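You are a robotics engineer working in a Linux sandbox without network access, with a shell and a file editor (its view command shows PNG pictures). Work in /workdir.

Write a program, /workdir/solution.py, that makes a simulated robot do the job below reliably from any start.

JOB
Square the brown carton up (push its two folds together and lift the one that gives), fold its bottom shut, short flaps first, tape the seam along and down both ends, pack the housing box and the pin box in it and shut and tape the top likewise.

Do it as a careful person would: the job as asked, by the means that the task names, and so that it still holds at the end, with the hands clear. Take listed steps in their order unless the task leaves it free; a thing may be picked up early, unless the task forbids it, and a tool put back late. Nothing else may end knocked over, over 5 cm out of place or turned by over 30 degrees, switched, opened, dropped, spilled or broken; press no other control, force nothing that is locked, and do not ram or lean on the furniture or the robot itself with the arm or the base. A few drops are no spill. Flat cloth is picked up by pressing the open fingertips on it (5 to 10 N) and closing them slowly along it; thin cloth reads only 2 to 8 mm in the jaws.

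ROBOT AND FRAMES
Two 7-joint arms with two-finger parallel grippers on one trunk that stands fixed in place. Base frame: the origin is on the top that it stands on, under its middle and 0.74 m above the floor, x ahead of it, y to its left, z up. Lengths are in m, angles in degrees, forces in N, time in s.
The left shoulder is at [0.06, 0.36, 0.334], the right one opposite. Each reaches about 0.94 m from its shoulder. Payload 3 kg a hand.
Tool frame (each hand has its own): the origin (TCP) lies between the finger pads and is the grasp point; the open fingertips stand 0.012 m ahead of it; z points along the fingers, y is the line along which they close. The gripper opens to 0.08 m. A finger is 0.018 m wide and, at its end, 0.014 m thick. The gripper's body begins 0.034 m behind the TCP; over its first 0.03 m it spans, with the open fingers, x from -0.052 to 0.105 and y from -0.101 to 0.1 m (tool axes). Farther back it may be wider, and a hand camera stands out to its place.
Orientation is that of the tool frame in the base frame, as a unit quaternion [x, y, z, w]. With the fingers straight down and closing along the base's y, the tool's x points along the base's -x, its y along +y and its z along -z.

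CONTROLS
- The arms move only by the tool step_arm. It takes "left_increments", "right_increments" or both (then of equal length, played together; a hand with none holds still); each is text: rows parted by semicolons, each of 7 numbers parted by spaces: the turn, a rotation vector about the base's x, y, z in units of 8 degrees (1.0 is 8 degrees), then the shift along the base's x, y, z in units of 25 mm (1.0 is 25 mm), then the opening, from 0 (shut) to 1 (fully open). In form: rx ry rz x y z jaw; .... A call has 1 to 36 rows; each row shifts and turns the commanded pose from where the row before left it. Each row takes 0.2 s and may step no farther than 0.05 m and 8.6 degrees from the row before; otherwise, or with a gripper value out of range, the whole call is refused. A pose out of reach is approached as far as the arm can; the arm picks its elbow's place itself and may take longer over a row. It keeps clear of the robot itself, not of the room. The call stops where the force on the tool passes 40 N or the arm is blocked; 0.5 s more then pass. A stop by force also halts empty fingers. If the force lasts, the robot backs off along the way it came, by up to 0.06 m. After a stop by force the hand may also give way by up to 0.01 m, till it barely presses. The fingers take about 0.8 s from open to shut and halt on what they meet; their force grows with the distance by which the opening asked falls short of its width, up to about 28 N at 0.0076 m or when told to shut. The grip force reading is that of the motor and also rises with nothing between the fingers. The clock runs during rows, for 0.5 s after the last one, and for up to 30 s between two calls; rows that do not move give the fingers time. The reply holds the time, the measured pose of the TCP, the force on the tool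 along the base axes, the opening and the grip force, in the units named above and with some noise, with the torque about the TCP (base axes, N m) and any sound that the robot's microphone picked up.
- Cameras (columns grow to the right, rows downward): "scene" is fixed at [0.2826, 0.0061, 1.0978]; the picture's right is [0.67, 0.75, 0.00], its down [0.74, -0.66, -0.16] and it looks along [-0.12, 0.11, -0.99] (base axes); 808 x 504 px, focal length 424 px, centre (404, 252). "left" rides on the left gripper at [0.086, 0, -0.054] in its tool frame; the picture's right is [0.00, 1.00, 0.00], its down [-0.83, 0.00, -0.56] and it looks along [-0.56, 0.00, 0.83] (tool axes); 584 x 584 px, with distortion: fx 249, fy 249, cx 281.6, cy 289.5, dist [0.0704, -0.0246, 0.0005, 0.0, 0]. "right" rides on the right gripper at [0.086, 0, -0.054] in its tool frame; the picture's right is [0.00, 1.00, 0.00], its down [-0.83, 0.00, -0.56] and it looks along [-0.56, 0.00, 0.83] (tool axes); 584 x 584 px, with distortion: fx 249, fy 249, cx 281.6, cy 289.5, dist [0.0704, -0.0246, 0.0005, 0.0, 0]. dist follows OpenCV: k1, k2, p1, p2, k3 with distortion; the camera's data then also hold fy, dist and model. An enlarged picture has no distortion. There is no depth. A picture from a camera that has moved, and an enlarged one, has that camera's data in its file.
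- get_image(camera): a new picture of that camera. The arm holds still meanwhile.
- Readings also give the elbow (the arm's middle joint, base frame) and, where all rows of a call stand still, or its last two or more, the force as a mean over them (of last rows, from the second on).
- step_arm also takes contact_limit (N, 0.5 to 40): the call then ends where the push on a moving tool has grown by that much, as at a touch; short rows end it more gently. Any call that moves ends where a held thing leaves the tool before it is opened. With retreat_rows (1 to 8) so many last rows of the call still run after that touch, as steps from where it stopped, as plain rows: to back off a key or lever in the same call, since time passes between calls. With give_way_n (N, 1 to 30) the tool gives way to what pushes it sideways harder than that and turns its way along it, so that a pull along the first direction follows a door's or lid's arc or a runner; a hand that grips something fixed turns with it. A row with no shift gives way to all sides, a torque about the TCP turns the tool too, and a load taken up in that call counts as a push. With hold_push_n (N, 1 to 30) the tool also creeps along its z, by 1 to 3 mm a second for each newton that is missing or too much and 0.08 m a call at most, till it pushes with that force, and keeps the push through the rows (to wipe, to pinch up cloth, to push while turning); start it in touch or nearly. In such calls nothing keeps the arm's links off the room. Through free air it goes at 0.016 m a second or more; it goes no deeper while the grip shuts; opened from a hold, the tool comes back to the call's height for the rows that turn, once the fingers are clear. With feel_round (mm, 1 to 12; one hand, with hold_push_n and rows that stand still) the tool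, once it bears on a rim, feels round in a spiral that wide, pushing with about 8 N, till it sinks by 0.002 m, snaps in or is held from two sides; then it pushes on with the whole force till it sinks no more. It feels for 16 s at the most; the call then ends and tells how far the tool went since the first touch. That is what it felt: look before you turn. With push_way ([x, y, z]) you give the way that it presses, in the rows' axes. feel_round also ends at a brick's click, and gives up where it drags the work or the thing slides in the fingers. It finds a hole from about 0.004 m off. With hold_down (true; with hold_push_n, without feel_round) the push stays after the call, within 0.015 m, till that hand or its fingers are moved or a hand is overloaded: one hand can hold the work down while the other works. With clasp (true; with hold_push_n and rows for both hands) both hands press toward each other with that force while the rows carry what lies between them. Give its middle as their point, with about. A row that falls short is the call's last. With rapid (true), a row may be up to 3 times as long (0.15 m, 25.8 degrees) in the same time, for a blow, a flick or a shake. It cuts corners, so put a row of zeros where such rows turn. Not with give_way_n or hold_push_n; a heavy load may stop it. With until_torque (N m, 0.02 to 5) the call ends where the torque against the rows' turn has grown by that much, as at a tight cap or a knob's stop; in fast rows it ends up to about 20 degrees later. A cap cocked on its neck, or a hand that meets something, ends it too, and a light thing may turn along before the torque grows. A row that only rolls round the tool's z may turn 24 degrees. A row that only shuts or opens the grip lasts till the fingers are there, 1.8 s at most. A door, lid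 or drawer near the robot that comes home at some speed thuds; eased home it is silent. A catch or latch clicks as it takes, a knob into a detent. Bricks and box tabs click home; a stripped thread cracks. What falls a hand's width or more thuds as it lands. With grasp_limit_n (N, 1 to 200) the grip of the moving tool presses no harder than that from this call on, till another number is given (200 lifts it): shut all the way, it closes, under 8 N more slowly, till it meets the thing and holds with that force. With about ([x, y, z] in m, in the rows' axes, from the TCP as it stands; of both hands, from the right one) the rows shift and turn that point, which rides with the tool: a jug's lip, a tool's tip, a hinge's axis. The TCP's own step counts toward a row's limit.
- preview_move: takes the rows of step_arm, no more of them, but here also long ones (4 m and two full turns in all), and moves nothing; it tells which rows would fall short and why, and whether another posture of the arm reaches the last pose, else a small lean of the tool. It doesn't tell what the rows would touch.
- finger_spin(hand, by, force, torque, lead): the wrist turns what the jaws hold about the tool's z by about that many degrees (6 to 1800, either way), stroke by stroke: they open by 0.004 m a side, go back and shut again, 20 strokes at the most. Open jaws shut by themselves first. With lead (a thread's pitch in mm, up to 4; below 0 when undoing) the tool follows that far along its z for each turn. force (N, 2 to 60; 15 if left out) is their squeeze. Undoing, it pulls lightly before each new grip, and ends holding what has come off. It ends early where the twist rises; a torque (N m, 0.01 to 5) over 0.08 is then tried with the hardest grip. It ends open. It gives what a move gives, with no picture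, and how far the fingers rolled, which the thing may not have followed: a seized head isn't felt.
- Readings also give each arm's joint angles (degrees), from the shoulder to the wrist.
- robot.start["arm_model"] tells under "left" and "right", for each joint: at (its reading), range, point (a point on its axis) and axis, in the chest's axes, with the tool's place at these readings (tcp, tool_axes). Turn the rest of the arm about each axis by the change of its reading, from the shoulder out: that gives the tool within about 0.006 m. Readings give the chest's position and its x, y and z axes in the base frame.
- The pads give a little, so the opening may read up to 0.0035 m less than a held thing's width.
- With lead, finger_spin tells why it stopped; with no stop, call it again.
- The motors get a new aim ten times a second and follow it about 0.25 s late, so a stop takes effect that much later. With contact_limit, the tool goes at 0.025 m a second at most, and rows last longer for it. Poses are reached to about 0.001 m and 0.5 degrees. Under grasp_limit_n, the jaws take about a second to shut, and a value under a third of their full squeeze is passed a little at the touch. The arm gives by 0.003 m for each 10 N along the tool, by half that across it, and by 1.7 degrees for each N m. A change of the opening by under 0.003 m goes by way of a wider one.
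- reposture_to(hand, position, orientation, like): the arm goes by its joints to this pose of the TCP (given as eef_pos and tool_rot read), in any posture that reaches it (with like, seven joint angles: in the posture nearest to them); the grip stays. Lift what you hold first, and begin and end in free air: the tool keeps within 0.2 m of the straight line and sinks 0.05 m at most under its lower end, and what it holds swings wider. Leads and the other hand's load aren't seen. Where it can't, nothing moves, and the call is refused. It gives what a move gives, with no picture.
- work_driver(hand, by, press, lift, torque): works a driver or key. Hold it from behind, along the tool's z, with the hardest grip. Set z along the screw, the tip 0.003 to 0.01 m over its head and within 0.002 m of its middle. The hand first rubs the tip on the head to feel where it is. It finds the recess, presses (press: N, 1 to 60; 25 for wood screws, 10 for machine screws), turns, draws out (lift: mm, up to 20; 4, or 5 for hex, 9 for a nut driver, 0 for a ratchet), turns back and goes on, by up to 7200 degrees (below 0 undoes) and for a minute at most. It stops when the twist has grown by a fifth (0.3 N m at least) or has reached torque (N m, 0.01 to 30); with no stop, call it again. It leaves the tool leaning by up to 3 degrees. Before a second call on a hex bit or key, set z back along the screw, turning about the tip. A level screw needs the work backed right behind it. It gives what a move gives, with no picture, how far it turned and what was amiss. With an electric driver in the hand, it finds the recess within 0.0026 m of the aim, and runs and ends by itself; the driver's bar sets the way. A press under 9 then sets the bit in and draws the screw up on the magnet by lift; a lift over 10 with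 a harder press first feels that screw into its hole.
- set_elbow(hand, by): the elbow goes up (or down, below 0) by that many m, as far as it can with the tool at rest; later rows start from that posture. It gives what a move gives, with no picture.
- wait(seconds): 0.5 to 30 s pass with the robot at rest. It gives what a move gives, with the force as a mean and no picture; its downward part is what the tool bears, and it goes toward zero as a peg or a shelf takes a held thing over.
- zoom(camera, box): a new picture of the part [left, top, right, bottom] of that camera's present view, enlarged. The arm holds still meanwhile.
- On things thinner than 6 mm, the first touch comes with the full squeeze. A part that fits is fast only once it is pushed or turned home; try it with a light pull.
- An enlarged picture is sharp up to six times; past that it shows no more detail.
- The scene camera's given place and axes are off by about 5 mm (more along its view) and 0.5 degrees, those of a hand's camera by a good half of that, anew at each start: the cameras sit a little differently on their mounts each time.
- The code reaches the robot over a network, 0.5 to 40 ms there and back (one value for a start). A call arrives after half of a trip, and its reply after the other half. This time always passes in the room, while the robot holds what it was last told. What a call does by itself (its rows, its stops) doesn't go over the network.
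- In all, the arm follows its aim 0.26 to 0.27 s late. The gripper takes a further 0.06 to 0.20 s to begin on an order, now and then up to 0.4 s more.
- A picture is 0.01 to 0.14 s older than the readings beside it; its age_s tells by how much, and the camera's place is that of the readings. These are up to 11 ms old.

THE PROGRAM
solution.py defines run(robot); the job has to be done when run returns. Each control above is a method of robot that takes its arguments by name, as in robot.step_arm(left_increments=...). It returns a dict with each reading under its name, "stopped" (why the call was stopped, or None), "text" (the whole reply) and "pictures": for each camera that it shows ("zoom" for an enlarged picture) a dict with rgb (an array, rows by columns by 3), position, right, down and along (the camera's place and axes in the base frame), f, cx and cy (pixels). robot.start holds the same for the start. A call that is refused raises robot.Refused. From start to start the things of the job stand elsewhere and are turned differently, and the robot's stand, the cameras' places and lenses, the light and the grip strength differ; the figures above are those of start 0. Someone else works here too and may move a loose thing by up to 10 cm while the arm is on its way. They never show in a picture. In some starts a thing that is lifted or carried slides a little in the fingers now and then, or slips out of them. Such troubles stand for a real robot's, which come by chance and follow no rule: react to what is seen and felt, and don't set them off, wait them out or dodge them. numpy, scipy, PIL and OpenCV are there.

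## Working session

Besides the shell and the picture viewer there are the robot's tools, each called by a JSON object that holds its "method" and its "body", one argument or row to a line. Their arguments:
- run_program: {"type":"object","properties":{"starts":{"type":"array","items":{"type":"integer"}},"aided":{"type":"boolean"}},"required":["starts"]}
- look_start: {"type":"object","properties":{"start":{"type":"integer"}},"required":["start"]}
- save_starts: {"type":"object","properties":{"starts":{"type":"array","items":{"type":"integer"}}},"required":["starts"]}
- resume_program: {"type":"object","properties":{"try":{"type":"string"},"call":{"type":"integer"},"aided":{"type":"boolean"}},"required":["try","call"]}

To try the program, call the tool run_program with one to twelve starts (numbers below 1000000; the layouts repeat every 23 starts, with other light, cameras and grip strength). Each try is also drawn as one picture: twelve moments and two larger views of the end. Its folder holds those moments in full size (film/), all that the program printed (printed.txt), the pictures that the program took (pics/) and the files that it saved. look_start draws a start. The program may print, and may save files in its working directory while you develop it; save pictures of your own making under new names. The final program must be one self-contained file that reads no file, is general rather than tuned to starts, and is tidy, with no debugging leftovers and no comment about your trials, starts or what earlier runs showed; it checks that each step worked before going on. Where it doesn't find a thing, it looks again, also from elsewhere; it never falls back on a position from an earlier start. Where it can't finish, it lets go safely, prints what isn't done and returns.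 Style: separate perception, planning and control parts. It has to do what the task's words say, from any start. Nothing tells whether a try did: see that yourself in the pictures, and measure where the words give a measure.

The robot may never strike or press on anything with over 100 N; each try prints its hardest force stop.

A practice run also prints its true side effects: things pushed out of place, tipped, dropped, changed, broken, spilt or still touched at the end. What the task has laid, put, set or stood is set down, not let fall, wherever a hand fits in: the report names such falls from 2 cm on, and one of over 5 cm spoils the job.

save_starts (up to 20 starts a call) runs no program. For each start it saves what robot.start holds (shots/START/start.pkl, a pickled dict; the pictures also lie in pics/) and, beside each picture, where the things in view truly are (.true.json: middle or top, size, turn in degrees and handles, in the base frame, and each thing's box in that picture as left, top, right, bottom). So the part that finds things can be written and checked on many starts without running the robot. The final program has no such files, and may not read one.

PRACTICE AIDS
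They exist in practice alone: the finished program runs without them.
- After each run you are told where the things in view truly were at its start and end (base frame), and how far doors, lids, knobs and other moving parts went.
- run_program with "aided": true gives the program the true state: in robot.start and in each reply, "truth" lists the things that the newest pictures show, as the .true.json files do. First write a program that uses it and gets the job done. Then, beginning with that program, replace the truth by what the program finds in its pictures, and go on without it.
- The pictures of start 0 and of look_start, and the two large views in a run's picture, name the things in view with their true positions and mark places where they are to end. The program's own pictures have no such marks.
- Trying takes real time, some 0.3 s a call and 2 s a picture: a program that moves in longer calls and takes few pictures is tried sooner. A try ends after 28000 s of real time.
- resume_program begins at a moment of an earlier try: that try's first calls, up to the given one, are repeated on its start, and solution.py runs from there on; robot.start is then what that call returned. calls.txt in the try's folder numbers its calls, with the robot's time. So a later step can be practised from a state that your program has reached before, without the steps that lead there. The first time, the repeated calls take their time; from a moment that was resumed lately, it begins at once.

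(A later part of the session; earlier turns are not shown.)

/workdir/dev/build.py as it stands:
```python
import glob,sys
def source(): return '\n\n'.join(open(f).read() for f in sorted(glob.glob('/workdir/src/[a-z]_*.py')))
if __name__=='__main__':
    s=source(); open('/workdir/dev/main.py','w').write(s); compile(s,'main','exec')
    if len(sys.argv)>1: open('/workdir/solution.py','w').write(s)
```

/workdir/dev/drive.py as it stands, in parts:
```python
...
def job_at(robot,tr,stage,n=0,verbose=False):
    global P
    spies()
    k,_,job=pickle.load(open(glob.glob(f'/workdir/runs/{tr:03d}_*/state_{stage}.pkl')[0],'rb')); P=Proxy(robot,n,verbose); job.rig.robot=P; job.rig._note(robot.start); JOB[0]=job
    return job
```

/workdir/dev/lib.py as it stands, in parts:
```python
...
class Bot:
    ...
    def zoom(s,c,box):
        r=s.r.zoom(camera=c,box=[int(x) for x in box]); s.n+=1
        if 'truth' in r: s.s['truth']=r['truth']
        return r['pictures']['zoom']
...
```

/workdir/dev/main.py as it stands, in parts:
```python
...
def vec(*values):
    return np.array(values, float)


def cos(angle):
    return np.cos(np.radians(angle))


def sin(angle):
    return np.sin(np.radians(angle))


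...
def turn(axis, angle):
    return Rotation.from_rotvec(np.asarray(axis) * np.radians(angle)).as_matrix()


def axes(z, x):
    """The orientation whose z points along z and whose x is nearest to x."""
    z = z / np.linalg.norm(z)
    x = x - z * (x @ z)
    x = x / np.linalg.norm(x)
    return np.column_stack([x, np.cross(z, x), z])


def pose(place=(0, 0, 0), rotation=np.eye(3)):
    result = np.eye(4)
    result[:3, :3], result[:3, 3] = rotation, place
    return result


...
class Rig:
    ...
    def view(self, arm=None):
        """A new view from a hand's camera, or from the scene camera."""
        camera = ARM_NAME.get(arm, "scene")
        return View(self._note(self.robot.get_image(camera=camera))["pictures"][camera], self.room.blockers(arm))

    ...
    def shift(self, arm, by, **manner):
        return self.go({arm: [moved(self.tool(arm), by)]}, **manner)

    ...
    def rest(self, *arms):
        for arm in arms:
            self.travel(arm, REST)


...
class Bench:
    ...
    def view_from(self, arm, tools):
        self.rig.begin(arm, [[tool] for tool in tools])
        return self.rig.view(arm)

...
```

```bash
cd /workdir; sed -n 270,510p src/g_job.py; cat dev/drive.py dev/dry.py dev/d2.sh dev/ends.py
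```

```text
        rig = self.rig

        def off(arm, station):
            return raised(clasp_pose(arm, *station, gap=0.016), 0.012)

        ways = {arm: [clasp_pose(arm, *station) for station in stations] for arm in ARM_NAME}
        rig.set_jaws(dict.fromkeys(ARM_NAME, 0))
        rig.begin_both({arm: [off(arm, stations[0]), *way, off(arm, stations[-1])] for arm, way in ways.items()}, (CARTON,))
        rig.go({arm: [clasp_pose(arm, *stations[0], gap=gap) for gap in (0.008, 0.002)] for arm in ARM_NAME}, stride=0.004)
        rig.go({arm: [] for arm in ARM_NAME}, rest=10, clasp=True, hold_push_n=10)
        rig.play(ways, stride=0.01, clasp=True, hold_push_n=10)
        rig.go({arm: [moved(rig.tool(arm), arm * Y * 0.008), moved(rig.tool(arm), arm * Y * 0.018 + Z * 0.012)]
                for arm in ARM_NAME}, stride=0.004)

    def stand_up(self):
        start, air, end = raised(self.tube, WIDTH / 2 + BOARD), pose((0.235, 0, 0.19)), pose((WORK_X, 0, OPEN_END))
        roll = 97 * self.side
        self.clasp([(start, 0, 26, 8), (raised(start, 0.03), 0, 26, 8)]
                   + [(air, part, 26, 8) for part in np.linspace(0, roll, 11)]
                   + [(raised(end, 0.02), roll, 26, 8), (end, roll, 26, 8)])
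        self.carton = Carton(WORK_X, 0, 0, OPEN_END)
        self.bench.put_carton(self.carton)
        self.rig.rest(self.side)
        self.find_carton(-self.side)

    def find_carton(self, arm):
        carton = self.carton
        carton, match = fit_carton(self.bench.view_over(arm, (carton.x, carton.y), carton.middle + OPEN_END + 0.17), carton)
        if not match.good():
            raise Trouble("the carton is not where it was left")
        self.carton = carton
        self.bench.put_carton(carton)
        return carton

    def shift_carton(self, goal):
        """Slides the standing carton to a place, with light fingertips on its long flaps."""
        rig, arm = self.rig, -self.side
        for _ in range(5):
            carton = self.carton
            if steps_between(carton.frame, goal, 0.004, 1.2) == 1:
                return
            presses = [press_pose(0, 0, carton.top + 0.045 * cos(carton.bends["+x"]) / sin(carton.bends["+x"]), yaw) for yaw in (0, 180)]
            way = rig.begin(arm, [drag_way(press, [carton.frame, goal]) for press in presses], (CARTON,))
            rig.set_jaws({arm: JAW_SPAN})
            self.drag(arm, way, force=5)
            self.carton = replace(carton, x=goal[0, 3], y=goal[1, 3], yaw=yaw_of(goal))
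            self.bench.put_carton(self.carton)
            self.find_carton(arm)

    def turn_upright(self):
        self.find_carton(-self.side)
        self.shift_carton(flat_pose(WORK_X, 0, 0))
        carton, below = self.carton, 0.019
        start, air = raised(carton.frame, carton.middle - below), pose((0.235, 0, 0.18))
        middle = SHUT_END + 0.0015
        end = pose((WORK_X, 0, middle + below))
        self.clasp([(start, 176, 27, 9), (raised(start, 0.025), 176, 27, 9)]
                   + [(air, roll, 27, 9) for roll in np.linspace(176, -18, 21)]
                   + [(raised(end, 0.03), -18, 27, 20), (end, -18, 27, 20)])
        self.carton = Carton(WORK_X, 0, 0, middle)
        self.bench.put_carton(self.carton)
        self.rig.rest(self.side)
        self.find_carton(-self.side)

    def pack_boxes(self):
        floor = 2 * BOARD
        for name, size in BOX_SIZE.items():
            carton = self.find_carton(-self.side)
            self.rig.rest(-self.side)
            self.carry_box(name, raised(carton.frame, floor), carton.middle + OPEN_END + 0.015, narrow=True)
            self.rig.rest(self.side)
            floor += size[2]
        self.find_carton(-self.side)

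    # ---- the flaps

    def set_bend(self, flap, bend):
        self.carton.bends[flap] = bend
        self.bench.put_carton(self.carton)

    def fold_flap(self, flap):
        """Leads an upright flap down to level by its edge. It springs half way back."""
        rig, arm = self.rig, -self.side
        ways = [[raised(way[0], 0.03), *way] for way in edge_ways(self.carton, flap, range(0, 91, 5))]
        _, first, *arc = rig.begin(arm, ways, (CARTON,))
        rig.set_jaws({arm: 0})
        rig.go({arm: [raised(first, 0.006)]}, stride=0.01)
        if not rig.feel(arm, -Z * 0.013, force=2, stride=0.001):
            raise Trouble("the fingertips missed a flap's edge")
        arc = [raised(tool, rig.tool(arm)[2, 3] - first[2, 3] - 0.0008) for tool in arc]
        jammed = rig.go({arm: arc}, stride=0.004, rest=3, contact_limit=25)
        print("flap", flap, first[2, 3], arc[-1][2, 3], jammed, rig.force(arm))
        if jammed:
            raise Trouble("a flap did not follow the fingertips")
        rig.go({arm: [*arc[:6:-2], raised(arc[7], 0.05)]}, stride=0.008)
        self.set_bend(flap, 46)
        self.find_carton(arm)

    def crease_flap(self, flap):
        """Pinches a short flap against its wall, so that it stays down by itself."""
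        rig, arm = self.rig, -self.side
        ways = [[raised(way[0], 0.04), *way] for way in crease_ways(self.carton, flap)]
        way = rig.begin(arm, ways, (CARTON,))
        rig.set_jaws({arm: CREASE_JAWS})
        if rig.go({arm: way}, stride=0.005, contact_limit=20):
            raise Trouble("a finger met the carton's rim")
        for jaws in (0.05, 0.03, 0):
            rig.set_jaws({arm: jaws}, rest=3)
        rig.set_jaws({arm: 0}, rest=8)
        pinched = rig.opening(arm)
        print("crease", flap, pinched, rig.force(arm))
        for jaws in (0.03, 0.05, CREASE_JAWS):
            rig.set_jaws({arm: jaws}, rest=2)
        rig.go({arm: [way[-3], way[-5], raised(way[-5], 0.1)]}, stride=0.008)
        if not 0.0055 < pinched < 0.025:
            raise Trouble("a short flap escaped the pinch")
        self.set_bend(flap, 93)
        self.find_carton(arm)

    def fold_short_flaps(self):
        for flap in SHORT_FLAPS:
            if self.carton.bends[flap] < 20:
                self.fold_flap(flap)
            if self.carton.bends[flap] < 80:
                self.crease_flap(flap)

    def fold_long_flaps(self):
        for flap in LONG_FLAPS:
            if self.carton.bends[flap] < 20:
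                self.fold_flap(flap)

    # ---- the tape

    def bring_to_tape(self):
        def rating(carton):
            plan = plan_taping(self.room, self.side, carton, gun_grip())
            return plan.score if plan else -1

        places = [replace(self.carton, x=x, y=0.024 * self.side, yaw=self.side - 2, shear=0) for x in (0.205, 0.19, 0.18)]
        self.shift_carton(max(places, key=rating).frame)

    def free_gun(self):
        """Looks at the gun, and slides it a little if it lies too near the arm's foot to be gripped."""
        rig, arm, touch = self.rig, self.side, (GUN, "table")
        for _ in range(3):
            frame = self.bench.look_at(arm, GUN)
            outward = frame[:2, 3] - (SHOULDER[0], -arm * SHOULDER[1])
            spots = [frame] + [moved(frame, np.r_[outward / np.linalg.norm(outward) * by, 0]) for by in (0.02, 0.03, 0.06)]
            spot = next((spot for spot in spots if best_score(self.room, arm, [gun_way(spot)], touch) > 0.2), None)
            if spot is frame:
                return frame
            if spot is None:
                break
            presses = [press_pose(*ROLL[:2], 2 * GUN_HALF_THICKNESS, yaw, lean, X) for yaw in (0, 90, 180) for lean in (15, 35)]
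            rig.set_jaws({arm: 0})
            self.drag(arm, rig.begin(arm, [drag_way(press, [frame, spot], 0.03) for press in presses], touch), force=8)
            self.bench.put(GUN, spot)
        raise Trouble("the tape gun is out of reach")

    def take_gun(self):
        rig, arm, grip = self.rig, self.side, gun_grip()
        above, pick = rig.begin(arm, [gun_way(self.free_gun())], (GUN, "table"))
        rig.set_jaws({arm: 0.06})
        if rig.go({arm: [pick]}, stride=0.005, contact_limit=6):
            raise Trouble("a finger met something beside the tape gun's handle")
        rig.set_jaws({arm: 0}, rest=8)
        if not 0.017 < rig.opening(arm) < 0.025:
            raise Trouble("the fingers missed the tape gun's handle")
        self.gun_home = pick
        del self.room.blocks[GUN]
        self.room.loads[arm] = gun_load(grip)
        rig.go({arm: [above]}, stride=0.01)

    def return_gun(self):
        rig, arm, home = self.rig, self.side, self.gun_home
        rig.begin(arm, [[raised(home, 0.045), home]], ("table",))
        rig.go({arm: [raised(home, 0.015)]}, stride=0.01)
        if not rig.feel(arm, -Z * 0.025, force=3):
            raise Trouble("the tape gun found no ground")
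        rig.set_jaws({arm: 0.06}, rest=6)
        self.room.loads[arm] = NO_LOAD
        self.bench.put(GUN, self.bench.frames[GUN])
        rig.shift(arm, Z * 0.05)
        rig.rest(arm)

    def hold(self, option, jaws, force):
        """The free hand presses on the carton's top, and keeps that up."""
        rig, arm = self.rig, -self.side
        rig.travel(arm, option.path[0])
        rig.set_jaws({arm: jaws})
        press = option.way[-1]
        rig.go({arm: [raised(press, 0.006)]}, stride=0.005, contact_limit=30)
        rig.bear(arm, -Z, force, rest=12, hold_down=True)
        return rig.tool(arm)[2, 3] - press[2, 3]

    def tape_seam(self):
        rig, arm, carton = self.rig, self.side, self.carton
        plan = plan_taping(self.room, arm, carton, gun_grip())
        if not plan or plan.score <= 0:
            raise Trouble("the arms have no room to tape")
        print("plan", plan.score, plan.gun.score, plan.holder.score, plan.backstop.score)
        legs, along = plan.legs, carton.frame[:3, 1]
        gap = self.hold(plan.holder, JAW_SPAN, 25)
        print("hold", gap)
        if gap > 0.004:
            raise Trouble("the long flaps do not shut")
        self.bench.put_carton(replace(carton, bends=dict.fromkeys(carton.bends, 90)))
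        self.take_gun()
        rig.travel(arm, plan.gun.path[0])
        rig.go({arm: legs["near"]}, stride=0.005)
        if not rig.feel(arm, -along * 0.025, force=3):
            raise Trouble("the roller found no wall")
        rig.listen()
        rig.bear(arm, -along, 7)
        rig.bear(arm, -along, 7, legs["up"], rest=1, stride=0.004, swing=2)
        print("up", rig.listen(), rig.force(arm)); rig.view()
        rig.play({arm: legs["over"]}, stride=0.003)
        rig.bear(arm, -Z, 10)
        rig.bear(arm, -Z, 10, legs["lock"], rest=1, stride=0.004)
        print("lock", rig.listen(), rig.force(arm)); rig.view()
        rig.shift(-arm, Z * 0.012, stride=0.004)
        rig.rest(-arm)
        rig.bear(arm, -Z, 10, rest=5)
        rig.bear(arm, -Z, 10, legs["along"], rest=1, stride=0.005, swing=2)
        print("along", rig.listen(), rig.force(arm)); rig.view()
        self.hold(plan.backstop, 0, 20)
        rig.bear(arm, -Z, 10, rest=5)
        rig.bear(arm, -Z, 10, legs["end"], rest=1, stride=0.004)
        rig.play({arm: legs["round"]}, stride=0.003)
        rig.bear(arm, along, 6)
        rig.bear(arm, along, 6, legs["down"], rest=1, stride=0.004)
        print("down", rig.listen(), rig.force(arm)); rig.view()
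        rig.bear(arm, along, 6, legs["cut"], rest=6, swing=1.5)
        print("cut", rig.listen(), rig.force(arm)); rig.view()
        rig.play({arm: legs["away"]}, stride=0.005)
        rig.shift(-arm, Z * 0.03, stride=0.006)
        rig.rest(-arm)
        self.carton = replace(carton, bends=dict.fromkeys(carton.bends, 90))
"""dev harness: logs, pickles the job at each stage, resumes."""
import sys,pickle,json,time,os,traceback,glob
sys.path.insert(0,'/workdir/dev')
import numpy as np, main
from main import *
np.set_printoptions(precision=4,suppress=True,linewidth=200)
class Proxy:
    def __init__(s,robot,n0=0,verbose=False):
        s._r=robot; s.n=n0; s.start=robot.start; s.Refused=robot.Refused; s.truth=robot.start.get('truth'); s.verbose=verbose; s.t=robot.start['time_s']; s.pic=0
    def __getattr__(s,name):
        f=getattr(s._r,name)
        def call(**kw):
            try: r=f(**kw)
            except s.Refused as e:
                print(f'   [{s.n}] REFUSED {name} {str(e)[:60]}',*(refusal(kw) if name=='reposture_to' else ())); raise
            s.n+=1; s.t=r.get('time_s',s.t)
            if name in('get_image','zoom'):
                s.pic+=1
                if 'truth' in r: s.truth=r['truth']
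                if kw.get('camera')=='scene': print(f'   [{s.n}|pic{s.pic}] scene',truth('carton'))
            extra=[l[:260] for l in r.get('text','').split('\n') if name in('step_arm','reposture_to','wait') and l and not l.startswith(('time_s','left_','right_','chest')) and 'so far' not in l and 'joints allow' not in l]
            if name=='step_arm' and (s.verbose or [e for e in extra if 'as much as' not in e]):
                hs=[h for h in('left','right') if h+'_increments' in kw]
                print(f'   [{s.n}]',*[f"{h[0]} p{np.round(r[h+'_eef_pos'],4).tolist()} F{r[h+'_contact_force']} o{r[h+'_opening']} q{np.round(r[h+'_joint angles']).astype(int).tolist()}" for h in hs],{k:v for k,v in kw.items() if 'incr' not in k and k!='push_way'} or '',*extra)
            elif extra and name!='step_arm': print(f'   [{s.n}] {name}',*extra)
            return r
        return call
P=None; QUIET=[False]; JOB=[None]
def refusal(kw):
    import sc
    job=JOB[0]; arm=1 if kw['hand']=='left' else -1; a=job.room.joints[arm]; b=np.array(kw['like']); o=Option(0,None,np.linspace(a,b,10))
    return kw['hand'],a.round().astype(int).tolist(),b.round().astype(int).tolist(),sc.parts(job.room,arm,o),sc.who(job.room,arm,o)
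def short(n): return n.replace('brown carton','C').replace(' bottom flap','B').replace(' top flap','T').replace(' wall','W').replace('left','l').replace('right','r').replace('front','f').replace('back','k').replace(' ','')
def truth(*keys):
    if keys==('carton',):
        T={short(t['name']):t for t in P.truth or [] if 'carton' in t['name']}
        W=[np.array(T[k]['centre']) for k in('ClW','CrW','CfW','CkW') if k in T]
        return ' '.join(f"{k[1:]}:"+(f"{t['now']:.0f}" if 'now' in t else f"{t.get('centre',t.get('top'))},{t.get('yaw')}") for k,t in sorted(T.items()))
    return ' '.join(f"{short(t['name'])}:"+(f"{t['now']:.0f}" if 'now' in t else f"{t.get('centre',t.get('top'))},{t.get('yaw')}"+(f",t{t['tilt']}" if t.get('tilt') else '')) for t in sorted(P.truth or [],key=lambda t:t['name']) if any(k in t['name'] for k in keys))
def spy(name,keys):
    f=getattr(main,name)
    def g(*a,**k):
        r=f(*a,**k); m=r[-1] if isinstance(r,tuple) else r
        if name in('fit_tube','fit_carton'):
            v=a[0]; pickle.dump((name,(v.rgb,v.frame,v.focal,v.centre,v.lens,v.blockers),a[1:],P.truth),open(f'fit_{P.n:04d}.pkl','wb'))
        if QUIET[0]: return r
        if name=='find_box': keys[:]=[{'blue':'housing','green':'pin box'}[a[1]]]
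        print(f'   [{P.n}|pic{P.pic}] {name}',(f'{m.values.round(3).tolist()} a{m.agreement:.2f} v{m.visible:.2f}' if isinstance(m,Match) else m),'|',truth(*keys)); return r
    setattr(main,name,g)
def spies():
    for n,k in (('find_box',['box']),('find_gun',['gun']),('find_flat_carton',['carton']),('fit_tube',['carton']),('fit_carton',['carton'])): spy(n,k)
    rk=main.ranked
    def ranked(room,arm,found):
        r=rk(room,arm,found)
        if not r or r[0].score<0.5: print(f'   [{P.n}] plan {ARM_NAME[arm]}',f'{r[0].score:.2f} {r[0].path[0].round().astype(int).tolist()}' if r else f'NONE best {max([o.score for o in found],default=-9):.2f}')
        return r
    main.ranked=ranked
def run(robot,resume=None,until=None,verbose=False,extra=None,once=True):
    global P
    spies()
    if resume:
        k,n,job=pickle.load(open(glob.glob(f'/workdir/runs/{resume[0]:03d}_*/state_{resume[1]}.pkl')[0],'rb')); P=Proxy(robot,n,verbose); job.rig.robot=P
    else: k=0; P=Proxy(robot,0,verbose); job=Job(P)
    steps=job.steps(); JOB[0]=job
    try:
        for i in range(k,len(steps)+1):
            job.rig.robot=None; pickle.dump((i,P.n,job),open(f'state_{i}.pkl','wb')); job.rig.robot=P
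            if i==len(steps) or i==until: print(f'== reached {i} call {P.n} t {P.t:.0f}'); break
            print(f'== {i} {steps[i][0]} call {P.n} t {P.t:.0f}'); QUIET[0]=i==0; steps[i][1]() if once else job.attempt(steps[i][1])
        if extra: extra(job,P)
    except Exception:
        print('FAILED',''.join(traceback.format_exc().splitlines(True)[-9:]))
def job_at(robot,tr,stage,n=0,verbose=False):
    global P
    spies()
    k,_,job=pickle.load(open(glob.glob(f'/workdir/runs/{tr:03d}_*/state_{stage}.pkl')[0],'rb')); P=Proxy(robot,n,verbose); job.rig.robot=P; job.rig._note(robot.start); JOB[0]=job
    return job
"""kinematic dry run"""
import main,pickle,sys,traceback,inspect
from sc import *
LOG=[]; PATHS=[]
def caller():
    return '/'.join(f.function for f in inspect.stack(0)[2:9][::-1] if f.filename.endswith('main.py') and f.function not in('attempt','go','shift','begin','approach','view_from'))
class Bot:
    Refused=KeyError
    def __init__(s,k): s.start=pickle.load(open(f'/workdir/shots/{k}/start.pkl','rb'))
class FRig(Rig):
    def tool(s,arm): return tool_pose(arm,s.room.joints[arm])
    def force(s,arm):
        c=caller()
        if 'square_up' in c: return vec(0,arm*22,0)
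        return vec(0,0,4)
    def opening(s,arm):
        c=caller(); return 0.053 if 'box' in c else 0.022 if 'gun' in c else 0.015
    def view(s,arm=None): return None
    def _swing(s,arm,goal,most): s.room.joints[arm]=np.array(goal,float); return True
    def feel(s,arm,by,**k): s.shift(arm,np.array(by)*0.55); return True
    def bear(s,arm,d,f,way=None,**k):
        if k.get('hold_down'): s.shift(arm,-Z*0.006)
        if way: s.play({arm:way})
    def play(s,ways,**k):
        for arm,way in ways.items():
            T=[s.tool(arm)]
            for a,b in zip(way,way[1:]):
                sh,sp=difference(a,b); T.append(pose(T[-1][:3,3]+sh,turn(sp,1)@T[-1][:3,:3]))
            if len(T)<2: continue
            P,e=follow(arm,s.room.joints[arm][None],subdivide(T,*FINE)); P=P[0]
            g=s.room.clearance(arm,P,('table',*s.room.blocks)).min() if len(ways)==1 else 1
            if e[0]>0.005 or joint_margin(P).min()<2 or g<0: LOG.append(f'!{caller()} err{e[0]:.3f} jm{joint_margin(P).min():.0f} gap{g:.3f}')
            s.room.joints[arm]=P[-1]; PATHS.append(P)
        return False
def truth(k):
    T=layout(k); side=1 if T['housing box']['centre'][1]<0 else -1
    F={n:fr(T[n]) for n in BOX_SIZE}
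    import json,os
    G=json.load(open('/workdir/dev/layouts.json'))[str(k)]
    F[GUN]=flat_pose(*G['gun']); F[CARTON]=flat_pose(*G['flat'])
    return side,F,G.get('leaf')
def leafblock(x,y,yaw): return [Block.around(flat_pose(x,y,yaw+90)@pose((-0.0965,0,0),turn(Y,28)),cuboid((-0.008,-0.25,0),(0.05,0.25,0.3)))]
def dry(k,upto=99,first=0):
    side,F,lf=truth(k); main.Rig=FRig; job=Job(Bot(k)); b=job.bench
    def survey():
        for arm in ARM_NAME: b.overviews(arm)
        for n,f in F.items(): b.put(n,f)
        if lf: job.room.blocks['leaflet']=leafblock(*lf)
        return side
    b.survey=survey; b.pick_out=lambda n,v:True
    main.fit_tube=lambda v,f,s,o:Match(vec(*f[:2,3],yaw_of(f),o),1,1)
    main.fit_carton=lambda v,g:(g,Match(0,1,1))
    main.print=lambda *a,**k:LOG.append('plan %.2f'%a[1]) if str(a[0])=='plan' else None
    def ranked(room,arm,found):
        r=RK(room,arm,found)
        if not r or r[0].score<0.3:
            o=r[0] if r else max(found,key=lambda o:o.score,default=None)
            LOG.append(f'{caller()} {o.score:.2f} '+parts(room,arm,o,('table',CARTON)) if o else caller()+' none')
        return r
    main.ranked=ranked; LOG.clear(); t=time.time()
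    for i,(name,step) in enumerate(job.steps()[:upto]):
        n=len(LOG)
        try: step()
        except Trouble as e: LOG.append(f'FAIL {i} {name}: {e}'); break
    print(f'== {k} side {side} {time.time()-t:.0f}s',*dict.fromkeys(LOG),sep='\n   ',flush=True)
    return job
RK=main.ranked
if __name__=='__main__':
    for k in sys.argv[1].split(','): dry(int(k),int(sys.argv[2]) if len(sys.argv)>2 else 99)
    pickle.dump(np.vstack(PATHS),open(f'/tmp/paths_{sys.argv[1]}.pkl','wb'))
cd /workdir; python3 dev/build.py; cd dev; export OMP_NUM_THREADS=1 OPENBLAS_NUM_THREADS=1
(python3 dry.py $1 $3 > /tmp/a.txt 2>&1 & python3 dry.py $2 $3 > /tmp/b.txt 2>&1; wait); cat /tmp/a.txt /tmp/b.txt
import sys; sys.path.insert(0,'/workdir/dev')
import drive
from main import *
def run(robot):
    job=drive.job_at(robot,70,10,329); rig=job.rig
    ends(job)
def ends(job):
    rig=job.rig; c=job.carton
    for arm in (1,-1):
        target=vec(c.x,c.y+arm*0.124,c.top-0.03)
        tools=[]
        for az in (50,65,35):
          for el in (15,30):
            d=vec(cos(az)*cos(el),arm*sin(az)*cos(el),sin(el)); cam=target+d*0.2
            for up in (Z,-Z):
                R=axes(-d,up)@turn(Y,34); tools.append(pose(cam-R@vec(0.086,0,-0.054),R))
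        job.bench.view_from(arm,tools); rig.rest(arm)
    job.bench.view_over(-1,(c.x,c.y),0.36); rig.rest(-1)
```

```bash
cd /workdir; ls runs/071_start0/pics | tail -20; python3 -c "
from PIL import Image
import glob
fs=sorted(glob.glob('runs/071_start0/pics/39*.png')+glob.glob('runs/071_start0/pics/4*.png'))
print(fs)
im=Image.open('runs/071_start0/pics/394_right.png').convert('RGB')
import numpy as np
a=np.asarray(im).astype(float); a=np.clip(a*2.0,0,255).astype('uint8')
Image.fromarray(a).crop((140,140,440,440)).resize((900,900),Image.LANCZOS).save('view/a.png')
"
```

```text
389_left.json
389_left.png
394_right.json
394_right.png
399_right.json
399_right.png
['runs/071_start0/pics/394_right.png', 'runs/071_start0/pics/399_right.png']
```

View /workdir/view/a.png

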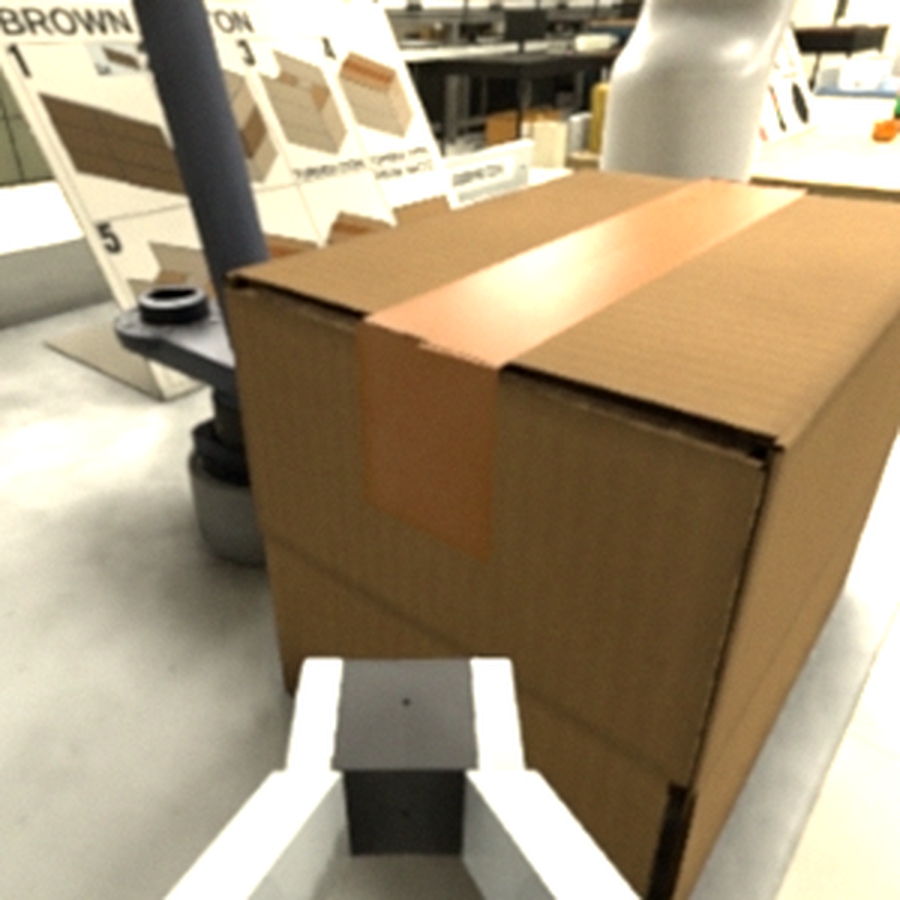

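```bash
cd /workdir; cut -c1-330 runs/070_start0/printed.txt | tail -45
```

```text
   [259] REFUSED reposture_to it found no way there; nothing moved left [-56, 25, -36, 111, -139, -12, -72] [-44, 12, -26, 108, -92, 21, -67] jm:20.700 dex:0.030 base:0.271@0/10 s5-8 self:0.239@8/10 s10-4 other:0.141@9/10 s0-14
   [260] l p[0.2228, 1.0128, 0.281] F[0.2, 0.2, -3.2] o0.0219 q[-45, 21, -39, 108, -124, -1, -64] 
   [269] l p[0.2003, 0.32, 0.2479] F[-0.2, 0.0, -3.9] o0.0219 q[8, -1, -5, 152, 8, 113, -39] 
   [270] l p[0.2007, 0.3127, 0.2473] F[1.2, 1.6, -4.6] o0.0219 q[8, -1, -4, 152, 10, 113, -38] {'contact_limit': 3} stopped in row 6 (left hand): the force on the tool changed by as much as was asked; the commanded pose now lies on the row's line, as far along as the tool got
   [271] l p[0.2002, 0.3106, 0.2479] F[-0.1, 6.2, -4.5] o0.0219 q[8, -1, -4, 152, 10, 113, -37] {'hold_push_n': 7}
   [272] l p[0.2006, 0.2949, 0.3223] F[-0.1, 2.5, -3.9] o0.0221 q[9, -12, -2, 149, 13, 125, -27] {'hold_push_n': 7} heard: rip, rip
up heard: rip, rip [-0.1  2.5 -3.9]
   [273|pic2] scene :[0.273, 0.02, 0.136],89.0 fB:91 fT:0 inside:[0.186, 0.022, 0.181],89.0 kB:91 kW:92 lB:104 lW:88 rB:103 rT:-0 rW:88
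   [274] l p[0.2004, 0.2632, 0.353] F[0.4, 0.0, -3.5] o0.022 q[10, -15, 1, 147, 18, 129, -15] 
   [275] l p[0.2003, 0.2631, 0.3489] F[-1.4, 2.1, 5.0] o0.0219 q[10, -14, 1, 147, 18, 128, -17] {'hold_push_n': 10} heard: rip
   [276] l p[0.1988, 0.2221, 0.3514] F[0.3, 1.8, 5.6] o0.0223 q[12, -13, 5, 146, 25, 127, -9] {'hold_push_n': 10} heard: rip
lock heard: ripheard: rip [0.3 1.8 5.6]
   [277|pic3] scene :[0.273, 0.02, 0.136],89.0 fB:91 fT:0 inside:[0.186, 0.022, 0.181],89.0 kB:91 kW:92 lB:104 lW:88 rB:103 rT:-0 rW:88
   [278] r p[0.1878, -0.0566, 0.2079] F[-0.3, -0.6, -0.5] o0.0798 q[-23, 56, 104, 146, -55, 99, 7] 
   [283] l p[0.1986, 0.2218, 0.3514] F[-0.9, 0.6, 3.7] o0.0226 q[12, -13, 5, 146, 25, 127, -9] {'hold_push_n': 10}
   [284] l p[0.1957, 0.067, 0.3792] F[-0.2, 1.7, 11.8] o0.0256 q[19, -4, 17, 132, 44, 123, 33] {'hold_push_n': 10} heard: rip, rip, rip, rip, rip, rip
   [285] l p[0.1919, -0.0934, 0.3789] F[0.0, 0.4, 3.3] o0.0219 q[29, 17, 24, 109, 51, 116, 75] {'hold_push_n': 10} heard: rip, rip
   [286] l p[0.1886, -0.1943, 0.3514] F[0.7, 0.2, 2.5] o0.0219 q[38, 35, 25, 88, 52, 113, 101] {'hold_push_n': 10} heard: rip, rip, rip
along heard: rip, rip, rip, rip, rip, ripheard: rip, ripheard: rip, rip, rip [0.7 0.2 2.5]
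   [287|pic4] scene :[0.274, 0.02, 0.136],89.0 fB:91 fT:2 inside:[0.187, 0.022, 0.181],89.0 kB:90 kW:92 lB:104 lW:88 rB:103 rW:88
   [291] REFUSED reposture_to it found no way there; nothing moved right [-4, 35, 122, 117, -16, 38, -37] [-12, 35, 114, 134, -44, 43, -38] jm:40.234 dex:0.117 post:0.008 other:0.020 base:0.139@9/10 s26-8 self:0.194@9/10 s10-0 other:0.020@9/10 s26-0
   [292] r p[-0.0576, 0.1934, 0.4448] F[0.7, -1.1, 1.3] o0.0798 q[-10, 33, 118, 127, -30, 40, -39] 
   [297] r p[0.1397, 0.11, 0.2354] F[-0.5, 0.7, -0.3] o0.0 q[-10, 19, 100, 137, -53, 61, -55] 
   [298] r p[0.1398, 0.1105, 0.2126] F[0.2, 0.8, -0.2] o0.0 q[-4, 17, 92, 138, -53, 57, -54] {'contact_limit': 30}
   [299] r p[0.1385, 0.1108, 0.2027] F[0.9, -7.3, 19.3] o0.0 q[0, 17, 88, 138, -53, 56, -54] {'hold_push_n': 20, 'hold_down': True}
   [300] l p[0.1887, -0.1944, 0.3504] F[-0.6, -1.7, 4.5] o0.0219 q[38, 35, 25, 89, 52, 112, 101] {'hold_push_n': 10}
   [301] l p[0.1883, -0.2202, 0.3433] F[-0.1, -2.2, -1.3] o0.0219 q[40, 40, 25, 82, 51, 112, 104] {'hold_push_n': 10}
   [302] l p[0.1887, -0.2365, 0.328] F[-0.3, 0.0, -3.4] o0.0219 q[42, 44, 25, 78, 51, 112, 107] 
   [303] l p[0.1888, -0.2291, 0.3275] F[0.5, -1.3, -4.2] o0.0219 q[41, 43, 25, 80, 51, 112, 106] {'hold_push_n': 6}
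   [304] l p[0.1879, -0.2241, 0.271] F[0.9, -3.8, -3.5] o0.0218 q[42, 46, 24, 82, 48, 109, 100] {'hold_push_n': 6}
down  [ 0.9 -3.8 -3.5]
   [305|pic5] scene :[0.275, 0.028, 0.137],91.0 fB:91 fT:0 inside:[0.189, 0.027, 0.181],91.0 kB:91 kW:92 lB:104 lW:88 rB:103 rT:-0 rW:88
   [306] l p[0.1895, -0.1898, 0.298] F[-0.5, -4.7, -1.7] o0.0221 q[37, 37, 25, 92, 49, 107, 84] {'hold_push_n': 6} heard: snap
cut heard: snap [-0.5 -4.7 -1.7]
   [307|pic6] scene :[0.276, 0.028, 0.137],91.0 fB:91 fT:0 inside:[0.189, 0.027, 0.181],91.0 kB:91 kW:92 lB:104 lW:88 rB:103 rT:-0 rW:88
   [308] l p[0.1894, -0.2102, 0.3063] F[-0.6, 0.6, -4.6] o0.0221 q[38, 40, 26, 87, 49, 108, 87] 
   [309] r p[0.1383, 0.1105, 0.2276] F[-0.1, -0.9, 0.3] o0.0 q[-9, 18, 98, 138, -53, 59, -55] 
== 9 put the tape gun back call 316 t 680
   [318] REFUSED reposture_to it found no way there; nothing moved left [-52, 16, 16, 94, 116, 18, 2] [-101, 4, 14, 98, 148, -28, -41] jm:5.000 dex:0.012 base:0.277@0/10 s6-8 self:0.291@9/10 s14-4 other:0.473@0/10 s0-0
   [319] l p[0.3801, 1.0012, 0.486] F[0.0, 0.4, -3.5] o0.022 q[-58, 10, 0, 97, 125, 1, -9] 
   [323] l p[0.1295, 0.6128, 0.045] F[0.1, 0.0, -5.1] o0.022 q[-70, 22, 10, 147, 148, -20, -19] 
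   [324] l p[0.1297, 0.6129, 0.0319] F[-0.1, 0.2, -3.4] o0.022 q[-66, 24, 7, 146, 146, -18, -16] {'contact_limit': 3} stopped in row 9 (left hand): the force on the tool changed by as much as was asked; the commanded pose now lies on the row's line, as far along as the tool got
   [325] l p[0.1295, 0.6129, 0.032] F[-0.2, -1.0, 0.1] o0.0599 q[-67, 24, 8, 147, 146, -18, -17] 
   [326] l p[0.1306, 0.6129, 0.0831] F[0.0, 0.2, 0.3] o0.0599 q[-77, 16, 16, 148, 153, -25, -26] 
== reached 10 call 329 t 709
```

```bash
cd /workdir; cat > solution.py <<'E'
import sys; sys.path.insert(0,'/workdir/dev')
import drive
from main import *
def run(robot):
    job=drive.job_at(robot,70,9,304,True); rig=job.rig
    rig.jaws={1:0,-1:0}
    rig.view(1)
    rig.shift(1,-Y*0.04,stride=0.004)
    rig.view(1)
    robot.zoom(camera='scene',box=[300,150,500,300])
    rig.shift(1,-Y*0.02+Z*0.05,stride=0.004)
    rig.view(1)
E
```

```text
(no output)
```

{"method": "resume_program", "body": {
  "try": "070_start0",
  "call": 304,
  "aided": true
}}

```text
start 0: the program ran to its end; ended at 658 s after 6 calls; force stops 0; side effects: dp carton back bottom is still touched; dp gun is still touched; picture: runs/072_start0/film.png
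truly, at the start (base frame, m): housing box middle [0.196, -0.172, 0.015], turned -57.0 degrees; brown carton inside top [0.16, 0.165, 0.089], turned 90.0 degrees; pin box middle [0.043, -0.122, 0.02], turned -80.0 degrees; brown carton back bottom flap middle [0.209, 0.335, 0.012], turned to 0.0 degrees (shut 90.0, open 0.0)
truly, at the end (base frame, m): brown carton middle [0.275, 0.027, 0.137], turned 91.0 degrees; housing box middle [0.25, -0.267, 0.015], turned -179.0 degrees; brown carton inside top [0.189, 0.026, 0.181], turned 91.0 degrees; pin box middle [0.266, -0.359, 0.02], turned -180.0 degrees; brown carton right bottom flap middle [0.187, 0.108, 0.173], turned to 103.4 degrees (shut 90.0, open 0.0); red tape gun middle [0.188, -0.238, 0.305], turned 88.0 degrees; brown carton back bottom flap middle [0.145, 0.03, 0.187], turned to 90.7 degrees (shut 90.0, open 0.0); brown carton right wall middle [0.187, 0.15, 0.136], turned to 88.4 degrees (shut 90.0, open 0.0); brown carton back wall middle [0.102, 0.03, 0.136], turned to 91.6 degrees (shut 90.0, open 0.0); brown carton front bottom flap middle [0.232, 0.027, 0.187], turned to 90.6 degrees (shut 90.0, open 0.0); brown carton left bottom flap middle [0.19, -0.051, 0.173], turned to 103.5 degrees (shut 90.0, open 0.0); brown carton left wall middle [0.19, -0.093, 0.137], turned to 88.4 degrees (shut 90.0, open 0.0); brown carton left top flap middle [0.19, -0.093, 0.047], turned to 0.0 degrees (shut 90.0, open 0.0); leaflet middle [-0.279, 0.25, 0.133], turned 90.0 degrees
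truly, parts that move: brown carton back bottom flap turns from 90 (shut) to 0 (open) degrees: 0 at the start, 0 to 90.7 on the way, 90.7 at the end; brown carton front bottom flap turns from 90 (shut) to 0 (open) degrees: 46.4 at the start, 46.4 to 90.7 on the way, 90.6 at the end; brown carton left bottom flap turns from 90 (shut) to 0 (open) degrees: 103.6 at the start, 103.5 to 103.6 on the way, 103.5 at the end; brown carton right bottom flap turns from 90 (shut) to 0 (open) degrees: 103.5 at the start, 103.4 to 103.5 on the way, 103.4 at the end; brown carton back wall turns from 90 (shut) to 0 (open) degrees: 91.8 at the start, 91.6 to 91.8 on the way, 91.6 at the end; brown carton left wall turns from 90 (shut) to 0 (open) degrees: 88.2 at the start, 88.2 to 88.4 on the way, 88.4 at the end; brown carton left top flap turns from 90 (shut) to 0 (open) degrees: 0 at the start, 0 to 0 on the way, 0 at the end; brown carton right wall turns from 90 (shut) to 0 (open) degrees: 88.4 at the start, 88.4 to 88.4 on the way, 88.4 at the end
   [306] l p[0.1897, -0.2623, 0.27] F[0.0, -0.8, -3.7] o0.0221 q[45, 54, 24, 70, 48, 110, 106] 
   [308] l p[0.1888, -0.2824, 0.3214] F[0.7, -0.9, -3.9] o0.0221 q[46, 54, 26, 62, 50, 113, 113]
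```

```bash
cd /workdir; ls runs/072_start0/pics; python3 dev/sheet.py 072 -c 2 -h 560
```

```text
360_left.json
360_left.png
362_left.json
362_left.png
363_zoom.json
363_zoom.png
365_left.json
365_left.png
['/workdir/runs/072_start0'] 4
```

View /workdir/view/a.png

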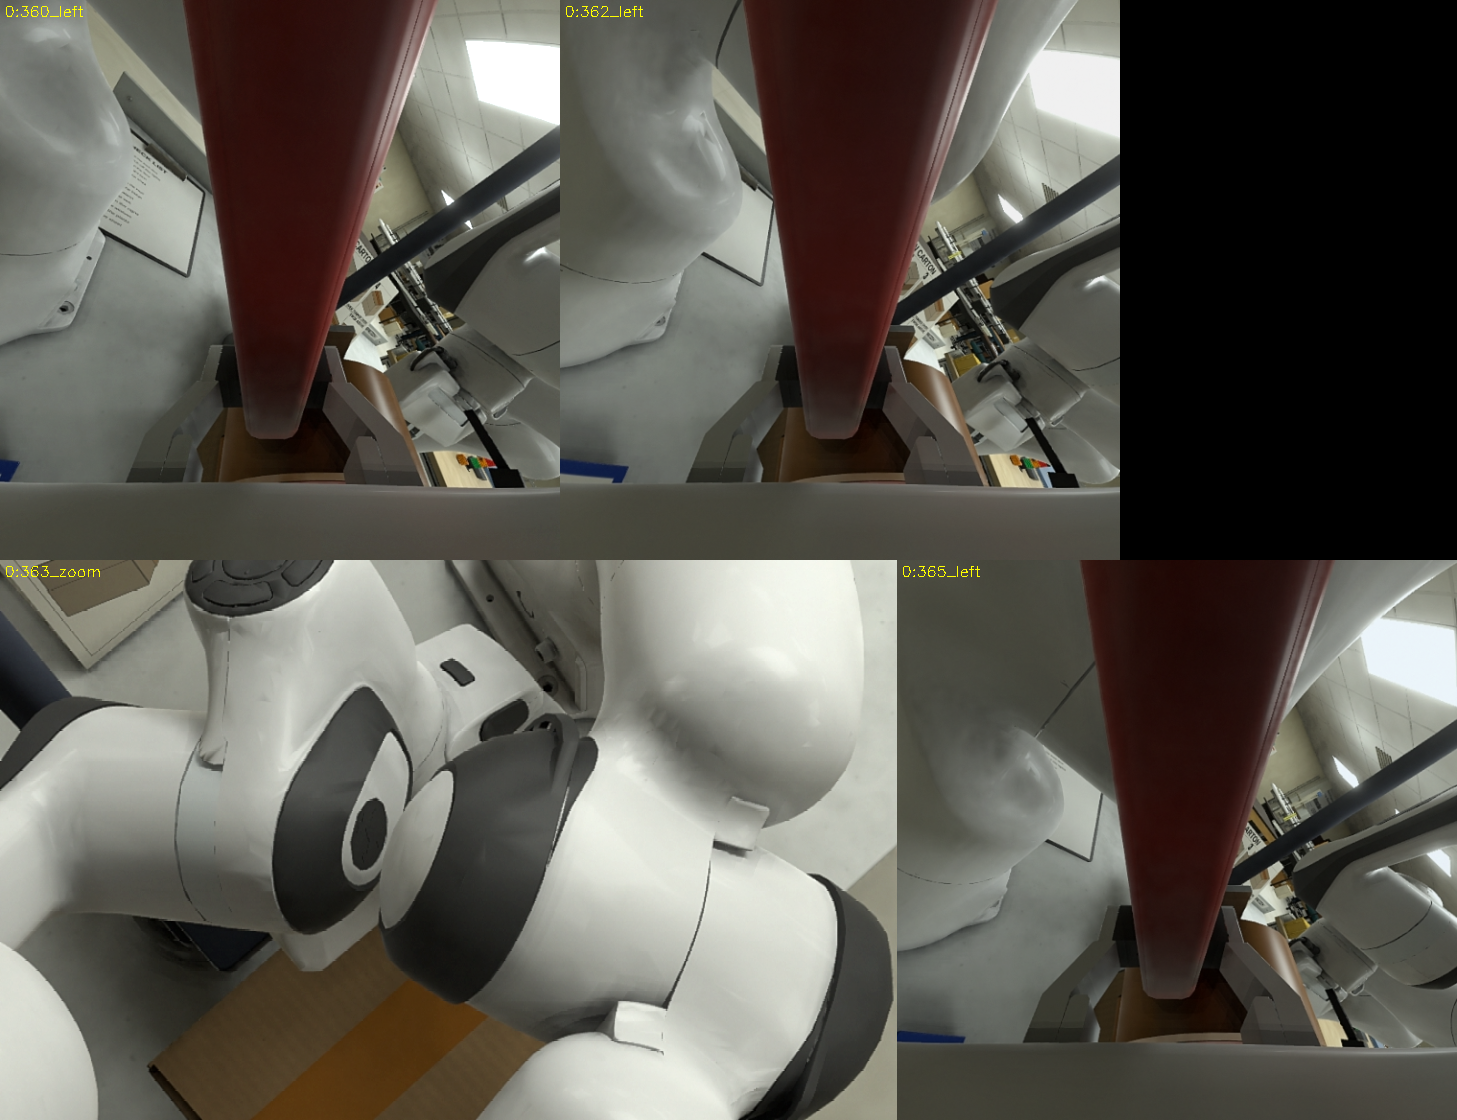

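```bash
cd /workdir; cat > solution.py <<'E'
import sys; sys.path.insert(0,'/workdir/dev')
import drive
from main import *
def run(robot):
    job=drive.job_at(robot,70,9,304,False); rig=job.rig
    rig.jaws={1:0,-1:0}
    rig.shift(1,-Y*0.045,stride=0.004)
    rig.shift(-1,Z*0.03,stride=0.006)
    rig.rest(-1)
    c=job.carton
    target=vec(c.x,c.y-0.124,c.top-0.03); tools=[]
    for az in (180,170,160,10,20,0):
        for el in (5,15,30,45):
          for dist in (0.2,0.26):
            d=vec(cos(az)*cos(el),-sin(az)*cos(el),sin(el)); cam=target+d*dist
            for up in (Z,-Z,Y,-Y):
                R=axes(-d,up)@turn(Y,34); tools.append(pose(cam-R@vec(0.086,0,-0.054),R))
    job.bench.view_from(-1,tools)
    robot.zoom(camera='right',box=[170,170,400,400])
E
```

```text
(no output)
```

{"method": "resume_program", "body": {
  "try": "070_start0",
  "call": 304
}}

```text
start 0: the program ran to its end; ended at 688 s after 22 calls; force stops 0; side effects: dp gun is still touched; picture: runs/073_start0/film.png
truly, at the start (base frame, m): housing box middle [0.196, -0.172, 0.015], turned -57.0 degrees; brown carton inside top [0.16, 0.165, 0.089], turned 90.0 degrees; pin box middle [0.043, -0.122, 0.02], turned -80.0 degrees; brown carton back bottom flap middle [0.209, 0.335, 0.012], turned to 0.0 degrees (shut 90.0, open 0.0)
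truly, at the end (base frame, m): brown carton middle [0.276, 0.027, 0.137], turned 91.0 degrees; housing box middle [0.25, -0.267, 0.015], turned -179.0 degrees; brown carton inside top [0.189, 0.026, 0.181], turned 91.0 degrees; pin box middle [0.266, -0.359, 0.02], turned -180.0 degrees; red tape gun middle [0.188, -0.222, 0.255], turned 88.0 degrees; brown carton left bottom flap middle [0.191, -0.052, 0.173], turned to 103.5 degrees (shut 90.0, open 0.0); brown carton back bottom flap middle [0.146, 0.03, 0.187], turned to 90.7 degrees (shut 90.0, open 0.0); brown carton left wall middle [0.19, -0.094, 0.137], turned to 88.4 degrees (shut 90.0, open 0.0); brown carton back wall middle [0.102, 0.029, 0.137], turned to 91.6 degrees (shut 90.0, open 0.0); brown carton front bottom flap middle [0.233, 0.026, 0.187], turned to 90.6 degrees (shut 90.0, open 0.0); brown carton left top flap middle [0.19, -0.094, 0.047], turned to 0.0 degrees (shut 90.0, open 0.0); brown carton back top flap middle [0.103, 0.029, 0.043], turned to 1.4 degrees (shut 90.0, open 0.0); brown carton right wall middle [0.188, 0.15, 0.137], turned to 88.4 degrees (shut 90.0, open 0.0)
truly, parts that move: brown carton back bottom flap turns from 90 (shut) to 0 (open) degrees: 0 at the start, 0 to 90.7 on the way, 90.7 at the end; brown carton right bottom flap turns from 90 (shut) to 0 (open) degrees: 103.4 at the start, 103.4 to 103.4 on the way, 103.4 at the end; brown carton right wall turns from 90 (shut) to 0 (open) degrees: 88.4 at the start, 88.4 to 88.4 on the way, 88.4 at the end; brown carton back wall turns from 90 (shut) to 0 (open) degrees: 91.6 at the start, 91.6 to 91.6 on the way, 91.6 at the end; brown carton front bottom flap turns from 90 (shut) to 0 (open) degrees: 90.7 at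 the start, 90.6 to 90.7 on the way, 90.6 at the end; brown carton left bottom flap turns from 90 (shut) to 0 (open) degrees: 103.5 at the start, 103.5 to 103.5 on the way, 103.5 at the end; brown carton left wall turns from 90 (shut) to 0 (open) degrees: 88.4 at the start, 88.4 to 88.4 on the way, 88.4 at the end; brown carton left top flap turns from 90 (shut) to 0 (open) degrees: 0 at the start, 0 to 0 on the way, 0 at the end
   [306] REFUSED reposture_to it found no way there; nothing moved right [-9, 18, 98, 138, -53, 59, -55] [-12, 22, 108, 136, -40, 53, -52] jm:36.500 dex:0.066 post:0.007 other:-0.008 carton:0.034 base:0.092@5/10 s18-8 self:0.160@0/10 s10-0 other:-0.008@0/10 s13-5
   [307] r p[0.0629, 0.1293, 0.2594] F[0.1, 0.5, 0.2] o0.0001 q[-8, 25, 104, 136, -46, 57, -50]  right hand out of reach, approached as far as the arm can: row 5 (row 5: the arm would meet the other arm; short by 0.015 m and 3.0 degrees)
   [308] REFUSED reposture_to it found no way there; nothing moved right [-12, 30, 109, 144, -58, 51, -44] [-10, 33, 110, 138, -61, 47, -29] jm:30.300 dex:0.111 post:0.016 other:0.012 base:0.116@9/10 s26-8 self:0.132@0/10 s10-0 other:0.012@0/10 s0-30
   [309] r p[0.025, 0.1338, 0.2727] F[0.6, -0.9, 0.1] o0.0001 q[-12, 30, 110, 141, -58, 48, -37]  right hand out of reach, approached as far as the arm can: row 3 (row 3: the arm would meet the other arm; short by 0.01 m and 2.0 degrees)
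```

```bash
cd /workdir; python3 dev/sheet.py 073 -c 2 -h 640
```

```text
['/workdir/runs/073_start0'] 2
```

View /workdir/view/a.png

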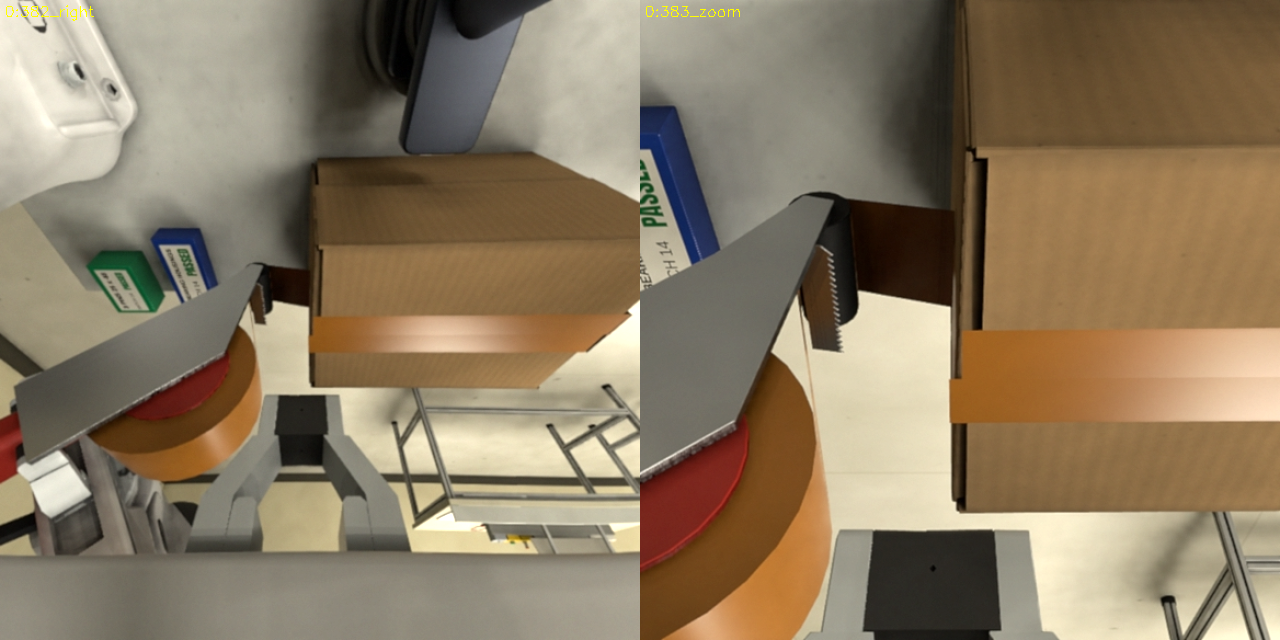

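```bash
cd /workdir; python3 dev/build.py; cat > solution.py <<'E'
import sys; sys.path.insert(0,'/workdir/dev'); import drive
def run(robot): drive.run(robot,resume=(70,10),until=12,verbose=False)
E
```

```text
(no output)
```

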